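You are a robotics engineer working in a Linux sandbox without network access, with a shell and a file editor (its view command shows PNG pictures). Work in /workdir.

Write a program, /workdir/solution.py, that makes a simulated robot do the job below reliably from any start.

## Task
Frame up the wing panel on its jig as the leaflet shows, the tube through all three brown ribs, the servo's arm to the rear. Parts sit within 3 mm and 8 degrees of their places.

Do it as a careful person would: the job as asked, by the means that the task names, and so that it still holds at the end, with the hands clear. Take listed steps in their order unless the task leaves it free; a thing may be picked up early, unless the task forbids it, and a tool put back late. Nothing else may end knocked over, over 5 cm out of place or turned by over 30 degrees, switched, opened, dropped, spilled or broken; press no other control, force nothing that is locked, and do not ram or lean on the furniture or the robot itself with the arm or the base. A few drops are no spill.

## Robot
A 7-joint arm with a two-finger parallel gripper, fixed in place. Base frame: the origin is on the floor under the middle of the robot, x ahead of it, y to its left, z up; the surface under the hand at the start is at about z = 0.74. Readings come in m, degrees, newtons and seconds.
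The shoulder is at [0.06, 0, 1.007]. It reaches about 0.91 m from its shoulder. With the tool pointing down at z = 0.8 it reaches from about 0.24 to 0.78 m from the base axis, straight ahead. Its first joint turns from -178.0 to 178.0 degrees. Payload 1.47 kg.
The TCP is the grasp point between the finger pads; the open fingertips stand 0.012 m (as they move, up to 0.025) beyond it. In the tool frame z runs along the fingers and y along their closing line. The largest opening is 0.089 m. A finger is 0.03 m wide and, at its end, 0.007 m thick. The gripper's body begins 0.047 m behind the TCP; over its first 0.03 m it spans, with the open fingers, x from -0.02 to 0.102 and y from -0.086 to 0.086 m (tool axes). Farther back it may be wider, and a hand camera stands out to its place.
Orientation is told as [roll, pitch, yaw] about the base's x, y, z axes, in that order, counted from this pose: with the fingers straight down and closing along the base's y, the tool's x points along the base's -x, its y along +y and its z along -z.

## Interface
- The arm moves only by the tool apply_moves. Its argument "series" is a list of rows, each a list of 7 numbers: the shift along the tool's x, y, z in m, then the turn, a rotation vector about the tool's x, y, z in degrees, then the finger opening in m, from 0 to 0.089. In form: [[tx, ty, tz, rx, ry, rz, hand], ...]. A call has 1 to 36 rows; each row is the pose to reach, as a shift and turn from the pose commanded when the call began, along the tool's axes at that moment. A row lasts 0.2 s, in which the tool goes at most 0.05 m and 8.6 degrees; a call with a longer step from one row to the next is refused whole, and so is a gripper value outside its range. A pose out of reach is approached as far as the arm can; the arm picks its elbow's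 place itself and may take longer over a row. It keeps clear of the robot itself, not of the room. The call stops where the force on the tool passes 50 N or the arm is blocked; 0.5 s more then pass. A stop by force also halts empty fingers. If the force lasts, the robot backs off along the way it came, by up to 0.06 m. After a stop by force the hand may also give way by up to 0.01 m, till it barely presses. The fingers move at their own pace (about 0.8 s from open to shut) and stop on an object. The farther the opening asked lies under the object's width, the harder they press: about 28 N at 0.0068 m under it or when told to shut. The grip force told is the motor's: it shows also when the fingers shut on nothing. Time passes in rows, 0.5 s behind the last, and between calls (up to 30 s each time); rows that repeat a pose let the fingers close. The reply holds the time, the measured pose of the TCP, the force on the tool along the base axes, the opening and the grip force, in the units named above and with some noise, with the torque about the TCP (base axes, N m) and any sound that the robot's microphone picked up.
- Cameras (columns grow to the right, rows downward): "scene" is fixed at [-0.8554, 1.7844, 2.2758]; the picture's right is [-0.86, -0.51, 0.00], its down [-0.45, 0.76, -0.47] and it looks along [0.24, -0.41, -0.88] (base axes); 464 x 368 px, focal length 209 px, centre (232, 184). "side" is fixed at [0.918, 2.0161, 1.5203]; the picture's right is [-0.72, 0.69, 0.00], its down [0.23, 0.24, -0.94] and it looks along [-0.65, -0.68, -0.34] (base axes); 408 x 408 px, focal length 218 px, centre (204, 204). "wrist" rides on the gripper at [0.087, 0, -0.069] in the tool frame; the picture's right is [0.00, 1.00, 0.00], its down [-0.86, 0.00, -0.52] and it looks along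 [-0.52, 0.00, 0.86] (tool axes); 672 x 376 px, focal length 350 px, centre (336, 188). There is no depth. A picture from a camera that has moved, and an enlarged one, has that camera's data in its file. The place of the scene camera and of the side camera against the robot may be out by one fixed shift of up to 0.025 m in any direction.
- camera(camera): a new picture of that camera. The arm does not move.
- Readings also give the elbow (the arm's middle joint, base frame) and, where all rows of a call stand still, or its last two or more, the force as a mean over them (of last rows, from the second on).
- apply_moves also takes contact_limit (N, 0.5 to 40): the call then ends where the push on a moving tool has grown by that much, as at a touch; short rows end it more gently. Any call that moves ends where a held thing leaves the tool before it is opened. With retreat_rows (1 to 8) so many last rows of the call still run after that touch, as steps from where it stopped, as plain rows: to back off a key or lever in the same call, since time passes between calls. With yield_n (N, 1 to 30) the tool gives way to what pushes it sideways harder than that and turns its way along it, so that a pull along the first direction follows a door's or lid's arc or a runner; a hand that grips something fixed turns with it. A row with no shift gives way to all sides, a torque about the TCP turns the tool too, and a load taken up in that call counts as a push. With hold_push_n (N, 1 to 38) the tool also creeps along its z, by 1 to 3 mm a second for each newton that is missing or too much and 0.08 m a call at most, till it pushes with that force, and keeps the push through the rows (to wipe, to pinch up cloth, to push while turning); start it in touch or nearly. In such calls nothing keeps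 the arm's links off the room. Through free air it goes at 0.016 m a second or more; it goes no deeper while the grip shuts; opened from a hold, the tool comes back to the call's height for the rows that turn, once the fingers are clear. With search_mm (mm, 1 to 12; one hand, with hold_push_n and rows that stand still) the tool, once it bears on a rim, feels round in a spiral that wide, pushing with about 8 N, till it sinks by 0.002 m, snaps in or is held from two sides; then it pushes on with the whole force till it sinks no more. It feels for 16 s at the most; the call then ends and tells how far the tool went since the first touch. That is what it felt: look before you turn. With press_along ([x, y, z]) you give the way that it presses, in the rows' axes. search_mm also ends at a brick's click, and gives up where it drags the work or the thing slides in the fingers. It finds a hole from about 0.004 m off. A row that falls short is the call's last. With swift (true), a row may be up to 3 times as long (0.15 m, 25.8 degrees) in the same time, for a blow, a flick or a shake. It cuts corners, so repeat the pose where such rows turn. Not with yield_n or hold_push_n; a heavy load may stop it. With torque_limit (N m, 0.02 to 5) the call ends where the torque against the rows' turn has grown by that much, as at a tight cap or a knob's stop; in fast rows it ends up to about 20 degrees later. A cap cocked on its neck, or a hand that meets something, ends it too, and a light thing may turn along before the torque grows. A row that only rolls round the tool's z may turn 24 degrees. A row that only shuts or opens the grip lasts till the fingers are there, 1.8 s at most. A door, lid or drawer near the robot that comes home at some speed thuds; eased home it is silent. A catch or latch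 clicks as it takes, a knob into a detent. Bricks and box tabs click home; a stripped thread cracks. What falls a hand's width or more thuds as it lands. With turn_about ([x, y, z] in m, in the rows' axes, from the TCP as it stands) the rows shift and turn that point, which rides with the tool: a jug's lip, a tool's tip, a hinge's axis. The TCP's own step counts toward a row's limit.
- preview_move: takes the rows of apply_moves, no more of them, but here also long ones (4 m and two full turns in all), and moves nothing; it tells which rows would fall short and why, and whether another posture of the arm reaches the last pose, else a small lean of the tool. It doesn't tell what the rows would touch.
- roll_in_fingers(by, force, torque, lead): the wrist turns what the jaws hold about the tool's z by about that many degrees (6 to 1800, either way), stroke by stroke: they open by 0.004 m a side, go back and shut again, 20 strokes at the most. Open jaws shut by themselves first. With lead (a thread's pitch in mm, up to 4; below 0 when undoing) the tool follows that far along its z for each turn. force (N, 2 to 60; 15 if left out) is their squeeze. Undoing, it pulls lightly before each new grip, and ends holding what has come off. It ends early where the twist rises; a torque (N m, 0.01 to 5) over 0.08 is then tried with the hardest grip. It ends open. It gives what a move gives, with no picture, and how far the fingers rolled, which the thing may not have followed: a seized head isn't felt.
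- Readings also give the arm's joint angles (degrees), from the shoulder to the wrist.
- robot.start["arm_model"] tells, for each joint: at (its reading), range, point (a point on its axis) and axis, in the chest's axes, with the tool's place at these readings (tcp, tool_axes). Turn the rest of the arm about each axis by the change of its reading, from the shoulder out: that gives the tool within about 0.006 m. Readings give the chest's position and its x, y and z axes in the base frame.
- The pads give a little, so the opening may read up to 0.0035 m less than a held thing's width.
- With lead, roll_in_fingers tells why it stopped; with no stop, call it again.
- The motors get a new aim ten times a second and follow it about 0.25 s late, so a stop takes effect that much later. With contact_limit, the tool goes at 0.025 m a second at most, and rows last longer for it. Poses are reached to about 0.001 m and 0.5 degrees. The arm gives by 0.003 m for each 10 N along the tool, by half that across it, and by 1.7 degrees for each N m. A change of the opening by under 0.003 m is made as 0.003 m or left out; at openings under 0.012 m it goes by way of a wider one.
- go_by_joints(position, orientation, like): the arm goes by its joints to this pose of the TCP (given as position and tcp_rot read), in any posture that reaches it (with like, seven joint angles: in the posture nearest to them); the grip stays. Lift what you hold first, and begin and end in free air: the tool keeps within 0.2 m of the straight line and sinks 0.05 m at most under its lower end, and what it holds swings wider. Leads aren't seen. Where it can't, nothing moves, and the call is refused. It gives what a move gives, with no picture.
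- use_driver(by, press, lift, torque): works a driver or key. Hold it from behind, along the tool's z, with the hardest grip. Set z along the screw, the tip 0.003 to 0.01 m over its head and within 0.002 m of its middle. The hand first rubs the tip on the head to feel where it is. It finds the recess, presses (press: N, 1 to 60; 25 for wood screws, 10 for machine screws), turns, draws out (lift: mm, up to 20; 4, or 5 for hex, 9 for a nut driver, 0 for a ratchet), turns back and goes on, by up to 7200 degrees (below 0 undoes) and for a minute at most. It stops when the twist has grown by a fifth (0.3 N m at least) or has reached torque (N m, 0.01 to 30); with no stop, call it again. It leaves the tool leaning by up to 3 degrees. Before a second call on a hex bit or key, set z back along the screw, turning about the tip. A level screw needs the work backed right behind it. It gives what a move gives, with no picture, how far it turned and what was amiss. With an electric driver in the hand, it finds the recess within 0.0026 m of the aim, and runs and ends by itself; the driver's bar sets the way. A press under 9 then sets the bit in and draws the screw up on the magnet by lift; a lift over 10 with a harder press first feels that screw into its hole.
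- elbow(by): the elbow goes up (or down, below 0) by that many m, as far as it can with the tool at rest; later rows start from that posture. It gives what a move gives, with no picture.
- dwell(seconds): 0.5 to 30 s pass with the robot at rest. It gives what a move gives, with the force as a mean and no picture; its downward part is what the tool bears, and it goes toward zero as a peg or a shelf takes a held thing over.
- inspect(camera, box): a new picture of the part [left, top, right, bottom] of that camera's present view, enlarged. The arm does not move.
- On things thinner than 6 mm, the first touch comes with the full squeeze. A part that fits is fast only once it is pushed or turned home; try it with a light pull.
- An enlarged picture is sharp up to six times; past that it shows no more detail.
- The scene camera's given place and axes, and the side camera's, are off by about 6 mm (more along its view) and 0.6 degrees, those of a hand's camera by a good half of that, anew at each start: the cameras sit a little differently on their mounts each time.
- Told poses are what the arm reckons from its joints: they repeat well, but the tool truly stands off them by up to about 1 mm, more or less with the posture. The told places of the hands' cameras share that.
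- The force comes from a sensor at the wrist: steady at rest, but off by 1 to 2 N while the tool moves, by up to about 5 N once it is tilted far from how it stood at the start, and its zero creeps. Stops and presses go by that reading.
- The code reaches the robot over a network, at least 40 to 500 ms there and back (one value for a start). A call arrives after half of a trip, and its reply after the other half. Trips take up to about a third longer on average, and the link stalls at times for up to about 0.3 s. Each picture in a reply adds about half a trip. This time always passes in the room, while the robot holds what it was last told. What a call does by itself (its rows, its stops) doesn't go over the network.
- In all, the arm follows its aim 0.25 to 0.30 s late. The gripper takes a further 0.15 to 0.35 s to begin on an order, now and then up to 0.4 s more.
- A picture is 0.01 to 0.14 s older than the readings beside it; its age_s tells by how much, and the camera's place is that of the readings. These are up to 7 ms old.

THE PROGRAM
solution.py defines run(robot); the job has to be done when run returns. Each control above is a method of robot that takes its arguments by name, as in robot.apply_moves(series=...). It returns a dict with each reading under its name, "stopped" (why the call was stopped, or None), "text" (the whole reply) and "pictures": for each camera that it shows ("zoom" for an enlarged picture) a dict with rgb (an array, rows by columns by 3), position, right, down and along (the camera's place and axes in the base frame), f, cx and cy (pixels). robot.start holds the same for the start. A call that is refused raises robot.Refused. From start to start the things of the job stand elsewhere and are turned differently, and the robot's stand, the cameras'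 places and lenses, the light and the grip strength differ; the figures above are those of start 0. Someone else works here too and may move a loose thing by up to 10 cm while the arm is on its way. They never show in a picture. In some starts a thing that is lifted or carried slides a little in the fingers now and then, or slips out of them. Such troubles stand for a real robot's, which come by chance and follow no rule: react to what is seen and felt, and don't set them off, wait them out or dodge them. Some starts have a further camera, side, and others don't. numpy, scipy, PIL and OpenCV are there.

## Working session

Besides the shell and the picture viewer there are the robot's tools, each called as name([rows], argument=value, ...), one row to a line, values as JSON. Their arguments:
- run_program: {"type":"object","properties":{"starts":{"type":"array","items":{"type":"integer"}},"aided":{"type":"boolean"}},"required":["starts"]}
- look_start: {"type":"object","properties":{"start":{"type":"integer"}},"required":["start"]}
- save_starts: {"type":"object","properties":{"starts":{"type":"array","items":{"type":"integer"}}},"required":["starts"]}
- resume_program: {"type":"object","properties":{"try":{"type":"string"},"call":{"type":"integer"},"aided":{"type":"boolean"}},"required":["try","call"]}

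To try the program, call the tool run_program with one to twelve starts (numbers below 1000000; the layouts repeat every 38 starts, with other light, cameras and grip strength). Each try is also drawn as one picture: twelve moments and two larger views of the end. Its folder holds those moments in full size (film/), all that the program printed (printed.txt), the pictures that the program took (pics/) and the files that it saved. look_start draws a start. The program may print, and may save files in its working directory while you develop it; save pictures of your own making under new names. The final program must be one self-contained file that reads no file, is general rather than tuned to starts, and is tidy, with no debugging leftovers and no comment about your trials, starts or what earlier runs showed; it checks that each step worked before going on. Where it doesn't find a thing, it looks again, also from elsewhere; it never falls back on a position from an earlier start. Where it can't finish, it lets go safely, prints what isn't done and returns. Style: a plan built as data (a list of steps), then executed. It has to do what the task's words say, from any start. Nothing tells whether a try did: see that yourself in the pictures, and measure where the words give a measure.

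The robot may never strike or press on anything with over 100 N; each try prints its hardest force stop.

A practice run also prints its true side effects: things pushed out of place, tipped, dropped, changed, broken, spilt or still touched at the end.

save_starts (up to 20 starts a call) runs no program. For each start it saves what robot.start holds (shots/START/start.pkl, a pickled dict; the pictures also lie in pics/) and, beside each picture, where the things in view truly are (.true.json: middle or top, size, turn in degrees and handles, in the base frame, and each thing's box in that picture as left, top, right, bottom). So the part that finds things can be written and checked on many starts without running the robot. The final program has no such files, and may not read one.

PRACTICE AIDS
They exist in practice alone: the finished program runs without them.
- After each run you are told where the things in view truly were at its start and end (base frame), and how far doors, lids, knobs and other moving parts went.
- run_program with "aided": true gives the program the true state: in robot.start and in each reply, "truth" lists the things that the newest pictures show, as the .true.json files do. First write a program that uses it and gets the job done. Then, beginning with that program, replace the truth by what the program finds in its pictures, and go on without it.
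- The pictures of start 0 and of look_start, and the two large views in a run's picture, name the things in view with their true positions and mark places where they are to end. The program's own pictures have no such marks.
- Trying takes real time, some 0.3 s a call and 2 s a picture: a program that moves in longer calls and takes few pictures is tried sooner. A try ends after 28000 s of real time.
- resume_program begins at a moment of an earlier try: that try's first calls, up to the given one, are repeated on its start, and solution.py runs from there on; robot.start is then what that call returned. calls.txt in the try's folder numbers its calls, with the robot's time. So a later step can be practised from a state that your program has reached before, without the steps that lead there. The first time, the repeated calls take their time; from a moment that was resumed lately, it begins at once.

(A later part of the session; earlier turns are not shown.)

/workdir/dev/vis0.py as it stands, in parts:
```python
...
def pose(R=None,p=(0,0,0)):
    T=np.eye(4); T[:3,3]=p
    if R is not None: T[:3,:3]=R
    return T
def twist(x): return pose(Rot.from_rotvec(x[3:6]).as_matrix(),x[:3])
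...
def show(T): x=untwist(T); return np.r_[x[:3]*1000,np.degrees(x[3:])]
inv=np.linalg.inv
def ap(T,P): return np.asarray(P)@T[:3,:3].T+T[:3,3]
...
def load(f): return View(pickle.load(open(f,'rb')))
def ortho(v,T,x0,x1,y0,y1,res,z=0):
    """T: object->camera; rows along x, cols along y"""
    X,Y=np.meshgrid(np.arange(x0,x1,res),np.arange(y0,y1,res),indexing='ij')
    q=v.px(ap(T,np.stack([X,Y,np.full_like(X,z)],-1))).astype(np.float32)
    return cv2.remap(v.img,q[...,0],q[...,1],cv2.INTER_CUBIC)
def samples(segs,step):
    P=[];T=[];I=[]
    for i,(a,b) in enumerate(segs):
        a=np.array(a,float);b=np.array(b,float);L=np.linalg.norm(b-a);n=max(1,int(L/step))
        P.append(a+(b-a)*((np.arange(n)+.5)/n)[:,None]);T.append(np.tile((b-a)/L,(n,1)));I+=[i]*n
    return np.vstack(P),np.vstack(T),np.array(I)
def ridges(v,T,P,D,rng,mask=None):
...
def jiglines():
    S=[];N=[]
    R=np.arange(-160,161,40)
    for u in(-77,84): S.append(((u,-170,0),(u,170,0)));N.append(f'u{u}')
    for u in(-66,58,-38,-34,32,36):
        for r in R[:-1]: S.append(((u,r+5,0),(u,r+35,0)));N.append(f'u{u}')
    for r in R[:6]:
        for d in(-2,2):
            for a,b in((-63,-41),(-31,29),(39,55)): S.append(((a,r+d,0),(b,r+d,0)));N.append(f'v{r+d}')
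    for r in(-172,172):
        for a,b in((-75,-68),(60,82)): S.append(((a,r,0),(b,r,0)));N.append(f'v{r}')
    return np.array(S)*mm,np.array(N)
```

View /workdir/dev/m1.png

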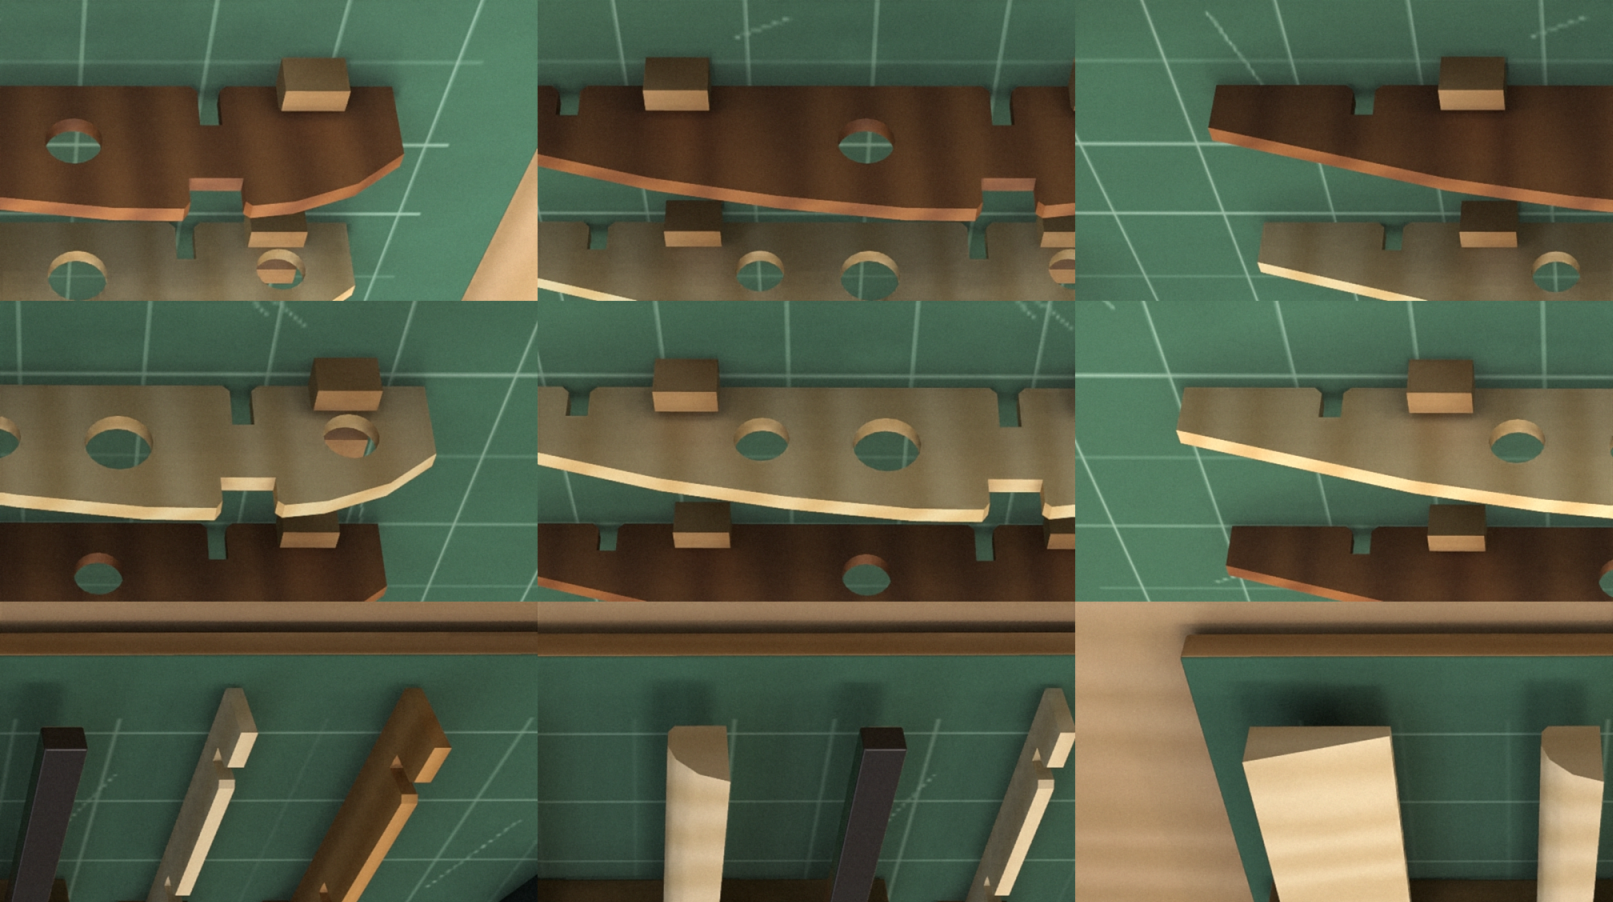

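View /workdir/dev/m2.png

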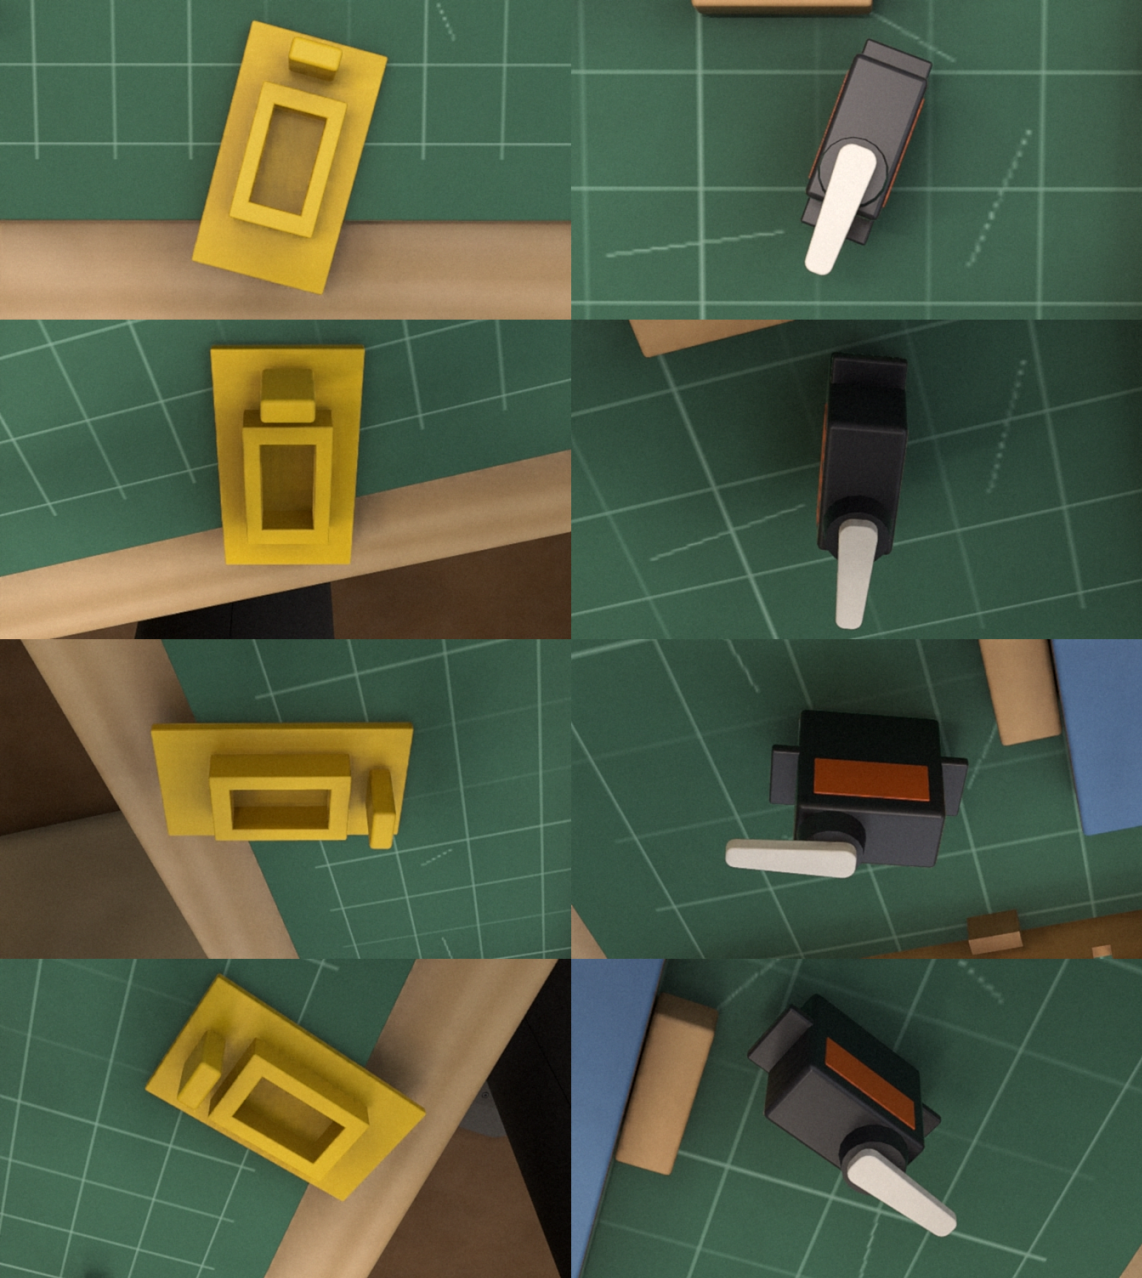

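```bash
cd /workdir/dev; python3 - <<'E'
import re
s=open('vis0.py').read()
s=s.replace("for u in(-77,84)","for u in(-76.9,83.9)").replace("(-66,58,-38,-34,32,36)","(-66.15,58.07,-37.93,-34.2,32.06,36.05)").replace("for d in(-2,2)","for d in(-1.87,1.87)").replace("for r in(-172,172)","for r in(-171.8,172.0)")
open('vis0.py','w').write(s)
E
cat > a2.py <<'E'
from vis0 import *
S,N=jiglines();P,D,I=samples(S,.004)
J=pose(p=[.5186,-.0906,.761]);X=twist(np.r_[np.array([0.893,2.812,-5.156])*mm,np.radians([0.161,-0.008,0.141])])
V=[load(f'../runs/008_start0/cal{k:02d}.pkl') for k in range(13)]+[load(f'../runs/009_start0/cal{k:02d}.pkl') for k in range(7)]
def fit(v,T):
    for rng in(3,2,1.5,1.5):
        ok,q,n=ridges(v,T,P,D,rng)
        f=lambda x:((v.px(ap(T@twist(x),P[ok]))-q[ok])*n[ok]).sum(1)
        s=least_squares(f,np.zeros(6),loss='cauchy',f_scale=.3,x_scale=[1e-3]*3+[5e-3]*3);T=T@twist(s.x)
    return T,ok,q,n,s.fun
obs=[]
for v in V:
    T,ok,q,n,r=fit(v,inv(v.told@X)@J); obs.append((v,ok,q,n,T))
acc={}
for v,ok,q,n,T in obs:
    Ti=inv(T);d=np.c_[(q[ok]-[v.cx-.5,v.cy-.5])/v.f,np.ones(ok.sum())]@Ti[:3,:3].T
    W=Ti[:3,3]-d*(Ti[2,3]/d[:,2])[:,None]
    for nm,w in zip(N[I[ok]],W): acc.setdefault(str(nm),[]).append(w[0 if nm[0]=='u' else 1]*1000)
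print({k:round(float(np.median(a)),2) for k,a in acc.items()})
def px(v,Pc,i):
    u=Pc[:,:2]/Pc[:,2:];u=u*(1+i[3]*(u**2).sum(1))[:,None]
    return u*v.f*(1+i[0])+[v.cx-.5+i[1]*300,v.cy-.5+i[2]*300]
for free in (1,0):
    def f(x):
        Xx=X@twist(x[:6]);Jx=J@twist(x[6:12])
        return np.concatenate([((px(v,ap(inv(v.told@Xx)@Jx,P[ok]),x[12:]*free)-q[ok])*n[ok]).sum(1) for v,ok,q,n,T in obs])
    s=least_squares(f,np.zeros(16),loss='cauchy',f_scale=.3,x_scale=([1e-3]*3+[5e-3]*3)*2+[1e-3]*4)
    Xx=X@twist(s.x[:6]);Jx=J@twist(s.x[6:]);print(show(Xx),show(Jx),np.median(abs(s.fun)),s.x[12:]*[1000,300,300,1000])
for v,ok,q,n,T in obs:
    print(ok.sum(),show(inv(Jx)@v.told@Xx@T))
R=Rot.from_euler('xyz',V[1].d['rot'],degrees=True).as_matrix()@np.diag([-1,1,-1])
C=inv(pose(R,V[1].d['tcp']))@V[1].told;print(C@Xx*1000,sep='\n')
pickle.dump((Xx,Jx,C),open('cal0.pkl','wb'))
E
python3 a2.py
```

```text
{'u-76.9': -76.89, 'u83.9': 83.86, 'u-66.15': -66.15, 'u58.07': 58.08, 'u-37.93': -37.91, 'u-34.2': -34.18, 'u32.06': 32.07, 'u36.05': 36.07, 'v-161.87': -161.91, 'v-158.13': -158.16, 'v-121.87': -121.88, 'v-118.13': -118.15, 'v-81.87': -81.86, 'v-78.13': -78.17, 'v-41.87': -41.82, 'v-38.13': -38.14, 'v-1.87': -1.84, 'v1.87': 1.87, 'v38.13': 38.15, 'v41.87': 41.91, 'v-171.8': -171.69, 'v172.0': 171.99}
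[ 0.785  3.061 -5.73   0.103 -0.016  0.137] [518.597 -90.651 761.812  -0.026   0.     -0.078] 0.1740754719664222 [ 0.88  -0.291  0.507  0.882]
[ 0.903  3.008 -5.455  0.17   0.001  0.136] [518.599 -90.656 761.823  -0.027  -0.004  -0.078] 0.1759713477461332 [0. 0. 0. 0.]
794 [-0.038  0.15   0.315 -0.075 -0.123  0.03 ]
771 [-0.041 -0.131  0.032 -0.036 -0.099  0.029]
628 [ 0.046  0.029 -0.008 -0.004 -0.089  0.02 ]
717 [ 0.141 -0.181  0.336 -0.03  -0.071  0.012]
693 [-0.093  0.044  0.148  0.09  -0.022 -0.007]
651 [0.316 0.212 0.192 0.167 0.203 0.002]
694 [-0.027  0.211 -0.017  0.092  0.224 -0.012]
622 [ 0.111 -0.015  0.048 -0.088  0.058  0.03 ]
524 [ 0.154 -0.009  0.105 -0.105  0.186  0.018]
614 [ 0.111  0.135 -0.217 -0.046  0.24   0.031]
734 [-0.071  0.041  0.136 -0.027 -0.061  0.031]
372 [ 0.021  0.306 -0.11   0.062 -0.093 -0.003]
541 [ 0.12  -0.141  0.216  0.057 -0.09  -0.018]
806 [-0.051  0.214  0.139  0.023  0.069 -0.013]
793 [ 0.046  0.037  0.342  0.001 -0.07   0.013]
733 [ 0.392  0.004  0.094 -0.042 -0.089  0.083]
728 [ 0.07  -0.078  0.139  0.056 -0.014 -0.019]
682 [-0.071 -0.094 -0.222  0.072  0.237  0.019]
721 [-0.07   0.051  0.479  0.021  0.043 -0.021]
581 [ 0.189 -0.002  0.057 -0.091  0.168 -0.001]
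[[  -1.155 -856.816 -515.622   85.742]
 [ 999.999   -1.62     0.452    1.663]
 [  -1.223 -515.621  856.816  -75.777]
 [   0.       0.       0.    1000.   ]]
```

```bash
cd /workdir/dev; cat >> vis0.py <<'E'
def gridimg(img,a0,b0,res,step=5):
    """rows: a, cols: b (mm); draws ticks"""
    img=np.ascontiguousarray((255*(np.clip(img,0,255)/255)**.7).astype(np.uint8)[:,:,::-1])
    H,W=img.shape[:2]
    for a in np.arange(np.ceil(a0/step)*step,a0+H*res,step):
        y=int(round((a-a0)/res)); 
        if y<H: img[y,::5]=(0,255,255); cv2.putText(img,f'{a:g}',(1,y-2),0,.35,(255,255,255),1)
    for b in np.arange(np.ceil(b0/step)*step,b0+W*res,step):
        x=int(round((b-b0)/res))
        if x<W: img[::5,x]=(0,255,255); cv2.putText(img,f'{b:g}',(x+1,10),0,.35,(255,255,255),1)
    return img
E
cat > a3.py <<'E'
from vis0 import *
X,J,C=pickle.load(open('cal0.pkl','rb'))
out=[]
for nm,u0,v0 in(('rib',-109,227),('ribb',56,264)):
    F=J@pose(np.array([[0,1,0],[0,0,1],[1,0,0.]]),np.array([u0,v0-1.5,-12])*mm)  # x=z, y=u
    acc=0;w=0
    for i in range(3):
        v=load(f'../runs/009_start0/{nm}{i}.pkl');T=inv(v.told@X)@F
        o=ortho(v,T,-.003,.029,-.066,.066,.00008);m=(o.sum(2)>0)[...,None]
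        acc=np.where(m&(w==0),o,acc);w=w+m
    out.append(gridimg(acc,-3,-66,.08))
cv2.imwrite('m1.png',np.vstack(out))
E
python3 a3.py
```

```text
(no output)
```

View /workdir/dev/m1.png

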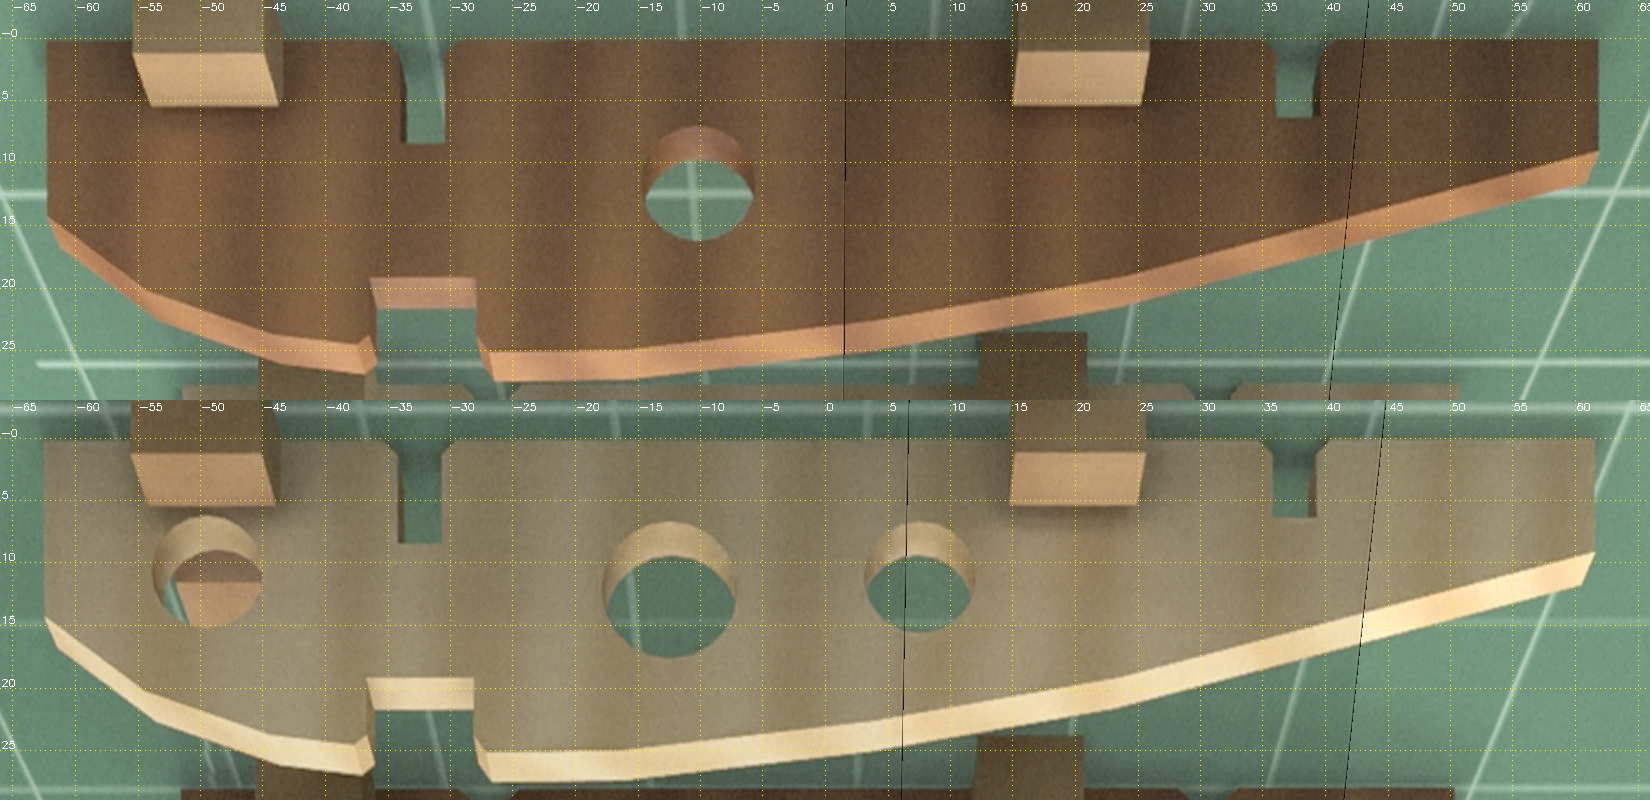

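```bash
cd /workdir/dev; cat > a3.py <<'E'
from vis0 import *
X,J,C=pickle.load(open('cal0.pkl','rb'))
F=J@pose(np.array([[0,0,1],[0,1,0],[1,0,0.]]),np.array([-192,0,-12])*mm)
acc=0;w=0
for i in range(3):
    v=load(f'../runs/009_start0/end{i}.pkl');T=inv(v.told@X)@F
    o=ortho(v,T,-.003,.029,-.395,-.215,.00011);m=(o.sum(2)>0)[...,None]
    acc=np.where(m&(w==0),o,acc);w=w+m
cv2.imwrite('m1.png',gridimg(acc,-3,-395,.11,10))
V={n:load(f'../runs/009_start0/{n}.pkl') for n in [a+str(i) for a in('mount','servo') for i in range(4)]}
def tri(nm,pts):
    A=np.zeros((3,3));b=np.zeros(3);L=[]
    for i,(x,y) in pts.items():
        v=V[nm+str(i)];x=x/.85-(672 if nm=='servo' else 0);y=y/.85-376*i
        T=inv(J)@v.told@X;d=T[:3,:3]@[(x-v.cx)/v.f,(y-v.cy)/v.f,1];d/=np.linalg.norm(d)
        M=np.eye(3)-np.outer(d,d);A+=M;b+=M@T[:3,3];L.append((M,T[:3,3]))
    p=np.linalg.solve(A,b);return p*1000+[0,0,12],max(np.linalg.norm(M@(p-c)) for M,c in L)*1000
M={'p1':{0:(253,22),1:(211,349),2:(413,729),3:(147,1087)},'p2':{0:(387,58),1:(365,349),3:(219,979)},'p3':{0:(323,293),1:(350,563),2:(168,835),3:(425,1112)},
'p4':{0:(193,259),1:(226,563),2:(152,729),3:(344,1200)},
'f1':{0:(265,84),1:(244,428),2:(350,776)},'f2':{0:(347,104),1:(333,428),2:(347,840)},'f3':{0:(310,236),1:(329,544),2:(217,840)},'f4':{0:(231,216),1:(247,544),2:(210,776)},
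'i1':{0:(276,104),1:(260,445),2:(330,790)},'i2':{0:(326,116),1:(316,445),2:(329,828)},'i3':{0:(299,218),1:(314,529),2:(232,828)},'i4':{0:(250,205),1:(261,529),2:(230,790)},
't1':{0:(294,47),1:(261,399),2:(395,808)},'t2':{0:(342,58),1:(315,399),2:(391,848)},'t3':{0:(337,80),1:(314,422),2:(370,848)},'t4':{0:(289,68),1:(261,422),2:(373,808)}}
def rep(nm,M,a,b,c):
    Q={k:tri(nm,p) for k,p in M.items()};ex=np.mean([Q[k][0] for k in a],0)-np.mean([Q[k][0] for k in b],0);ex[2]=0;ex/=np.linalg.norm(ex);o=np.mean([Q[k][0] for k in c],0);o[2]=0
    R=np.array([ex,np.cross([0,0,1],ex),[0,0,1]]);print(o,np.degrees(np.arctan2(ex[1],ex[0])))
    for k,(p,e) in Q.items(): print(k,(R@(p-o)).round(1),round(e,2))
    return J@pose(R.T,(o-[0,0,12])*mm)
Tm=rep('mount',M,['p1','p2'],['p3','p4'],['p1','p2','p3','p4'])
pickle.dump(Tm,open('Tm.pkl','wb'))
E
python3 a3.py; python3 - <<'E'
import cv2,numpy as np
ims=[]
for i in range(4):
    a=cv2.imread(f'/workdir/runs/009_start0/servo{i}.png')[:,150:500]; a=(255*(a/255.)**.55).astype(np.uint8); a=cv2.resize(a,None,fx=1.5,fy=1.5,interpolation=cv2.INTER_CUBIC); ims.append(a)
cv2.imwrite('/workdir/dev/m2.png',np.vstack([np.hstack(ims[:2]),np.hstack(ims[2:])]))
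E
```

```text
[-184.345  -45.777    0.   ] -14.889297778568602
p1 [31.1 17.4  2.5] 0.49
p2 [ 30.9 -17.4   3.1] 0.3
p3 [-30.9 -17.4   2.7] 0.29
p4 [-31.1  17.4   2.4] 0.35
f1 [15.9 10.2 11.3] 0.58
f2 [ 16.3 -10.4  12.2] 0.59
f3 [-17.  -10.3  12.2] 0.39
f4 [-17.3  10.4  11.5] 0.61
i1 [11.6  6.4 11.8] 0.37
i2 [11.9 -6.3 12. ] 0.3
i3 [-13.1  -6.5  11.3] 0.48
i4 [-13.    6.5  11.6] 0.81
t1 [25.9  5.6 17.2] 1.32
t2 [26.2 -6.1 18.6] 1.36
t3 [20.9 -6.1 18.7] 1.29
t4 [20.7  5.7 17.4] 1.19
```

View /workdir/dev/m1.png

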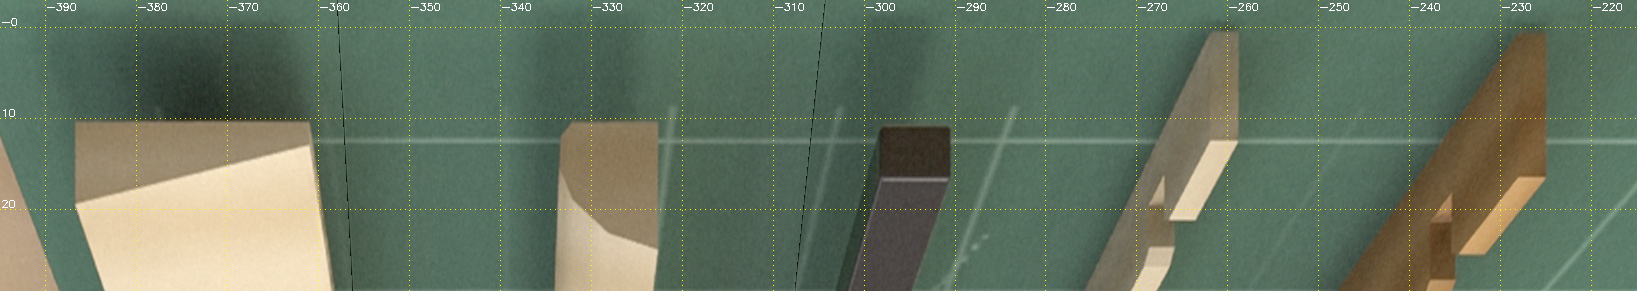

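View /workdir/dev/m2.png

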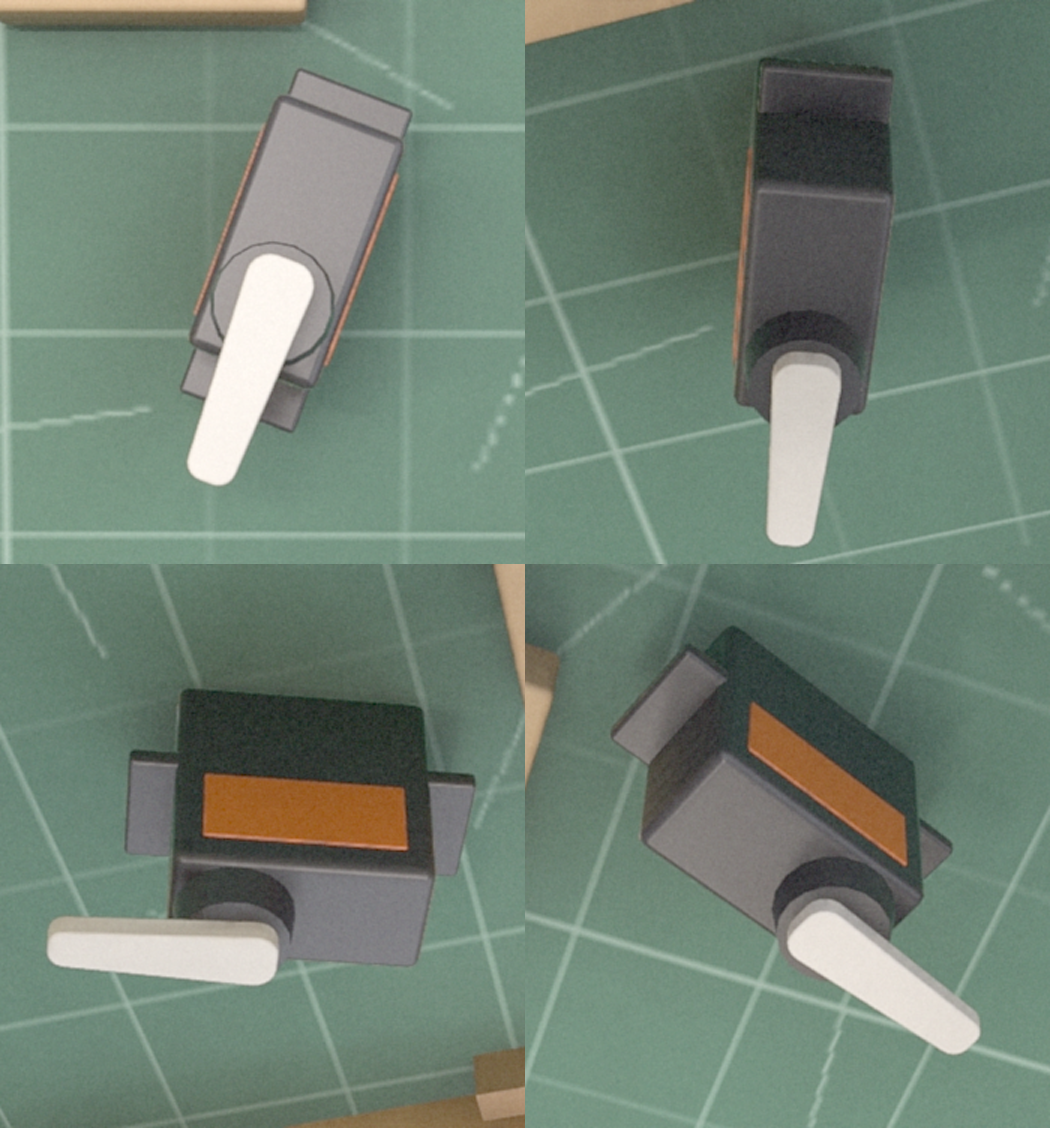

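```bash
cd /workdir/dev; cat >> a3.py <<'E'
S={'b1':{0:(193,343),1:(737,404),2:(172,858),3:(921,895)},'b2':{0:(313,385),1:(862,412)},'b3':{0:(403,140),1:(893,194),2:(416,966),3:(643,838)},'b4':{0:(280,96),1:(755,189),2:(433,874),3:(724,755)},
'l1':{0:(181,389),2:(131,756),3:(952,845)},'l2':{0:(294,432),2:(125,853)},'l3':{0:(412,112),1:(893,73),2:(457,873),3:(612,734)},'l4':{0:(299,69),1:(761,65),2:(475,778),3:(690,651)},
'tip':{0:(209,484),1:(789,546),2:(48,948),3:(970,1046)},'heel':{0:(286,255),1:(807,363),2:(278,962),3:(803,918)},
'foot1':{2:(181,689),3:(915,762)},'foot4':{2:(422,708),3:(733,626)},
'lab1':{2:(204,774),3:(906,817)},'lab2':{2:(204,835),3:(906,865)},'lab3':{2:(406,788),3:(752,702)},'lab4':{2:(408,850),3:(749,748)}}
S={k:{i:((((x-525*(i%2))/1.5+150)+672)*.85,((y-564*(i//2))/1.5+376*i)*.85) for i,(x,y) in p.items()} for k,p in S.items()}
Ts=rep('servo',S,['b1','b2'],['b3','b4'],['b1','b2','b3','b4'])
pickle.dump(Ts,open('Ts.pkl','wb'))
E
python3 a3.py | tail -17
cat > a4.py <<'E'
from vis0 import *
# finger geometry from the opening series
X,J,C=pickle.load(open('cal0.pkl','rb'))
C=C@X
ims=[]
for w,ww in(('89',88.8),('60',60),('25',24.8),('08',8),('00',0)):
    v=load(f'../runs/008_start0/fin{w}.pkl')
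    if ww>20:
        F=pose(np.array([[0,1,0],[0,0,1],[1,0,0.]]),np.array([0,ww/2,0])*mm)
        o=ortho(v,inv(C)@F,-.03,.032,-.025,.025,.00015)
        ims.append(gridimg(np.clip(o*2,0,255),-30,-25,.15))
cv2.imwrite('m1.png',np.hstack(ims))
E
python3 a4.py
```

```text
[-133.263 -169.988    0.   ] 163.70310060393481
b1 [12.1 -4.3 18.8] 5.52
b2 [11.3  4.3 23.5] 0.2
b3 [-12.5   2.9  28.6] 5.3
b4 [-11.   -2.9  19.2] 5.62
l1 [16.3 -3.3  4. ] 4.42
l2 [15.8  4.1 10.6] 0.1
l3 [-16.8   3.1  16.1] 5.3
l4 [-15.6  -2.6   5.5] 5.61
tip [21.5 -2.3 30.2] 0.66
heel [ 1.4 -0.9 29.9] 0.35
foot1 [12.5  0.1 -8.1] 1.77
foot4 [-11.3   1.5  -7.5] 2.1
lab1 [10.2  0.4  4.6] 2.09
lab2 [10.   0.4 13.2] 2.01
lab3 [-9.   1.5  4.8] 2.32
lab4 [-8.9  1.7 13.4] 2.17
```

View /workdir/dev/m1.png

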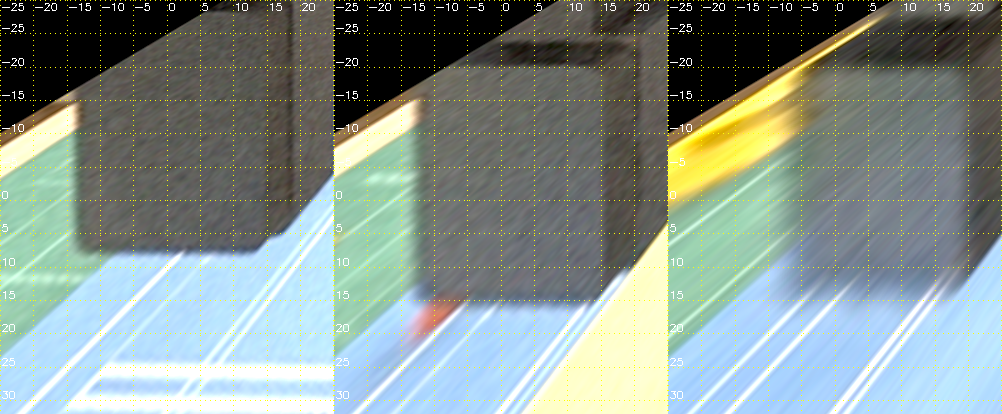

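```bash
cd /workdir/dev; python3 - <<'E'
s=open('a3.py').read()
a=s.index("S={'b1'");b=s.index("S={k:{i:")
s=s[:a]+"""S={'b1':{0:(193,343),1:(737,404),2:(172,858)},'b2':{0:(313,385),1:(862,412),3:(921,895)},'b3':{0:(403,140),1:(893,194),2:(416,966),3:(724,755)},'b4':{0:(280,96),1:(755,189),2:(433,874),3:(643,838)},
'l1':{0:(181,389),2:(131,756)},'l2':{0:(294,432),2:(125,853),3:(952,845)},'l3':{0:(412,112),1:(893,73),2:(457,873),3:(690,651)},'l4':{0:(299,69),1:(761,65),2:(475,778),3:(612,734)},
'tip':{0:(209,484),1:(789,546),2:(48,948),3:(970,1046)},'heel':{0:(286,255),1:(807,363),2:(278,962),3:(803,918)},
'lab1':{0:(196,314),1:(733,358),2:(204,835)},'lab4':{0:(263,127),2:(408,850)},'lab2':{0:(333,363),3:(906,865)},'lab3':{0:(399,175),3:(749,748)}}
"""+s[b:]
s+="""
for k,yy in((2,-6),(3,6)):
    v=V[f'servo{k}'];F=Ts@pose(np.array([[0,1,0],[0,0,1],[1,0,0.]]),np.array([0,yy,0])*mm)
    o=gridimg(np.clip(ortho(v,inv(v.told@X)@F,-.003,.033,-.02,.025,.00012)*1.8,0,255),-3,-20,.12)
    O=o if k==2 else np.hstack([O,o])
v=V['mount2'];F=Tm@pose(np.array([[0,1,0],[0,0,1],[1,0,0.]]),np.array([0,6,0])*mm)
o=gridimg(ortho(v,inv(v.told@X)@F,-.003,.033,-.035,.035,.00012),-3,-35,.12)
cv2.imwrite('m1.png',np.hstack([O,o]))
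"""
open('a3.py','w').write(s)
E
python3 a3.py | tail -15
```

```text
[-132.683 -169.433    0.   ] 160.03726323199598
b1 [11.5 -5.6 23.4] 0.32
b2 [11.1  5.6 23.6] 0.39
b3 [-11.4   5.7  23.9] 0.35
b4 [-11.3  -5.7  23.7] 0.47
l1 [15.7 -5.6 10.1] 0.12
l2 [15.7  5.7 10.7] 0.43
l3 [-15.8   5.6  10.9] 0.42
l4 [-15.8  -5.7  10.5] 0.47
tip [22.  -0.2 30.2] 0.66
heel [ 1.9 -0.1 29.9] 0.35
lab1 [ 8.8 -6.2 20.6] 0.4
lab4 [-8.9 -6.  20.9] 0.48
lab2 [ 8.6  6.6 22.2] 0.43
lab3 [-8.9  6.4 21.3] 0.47
```

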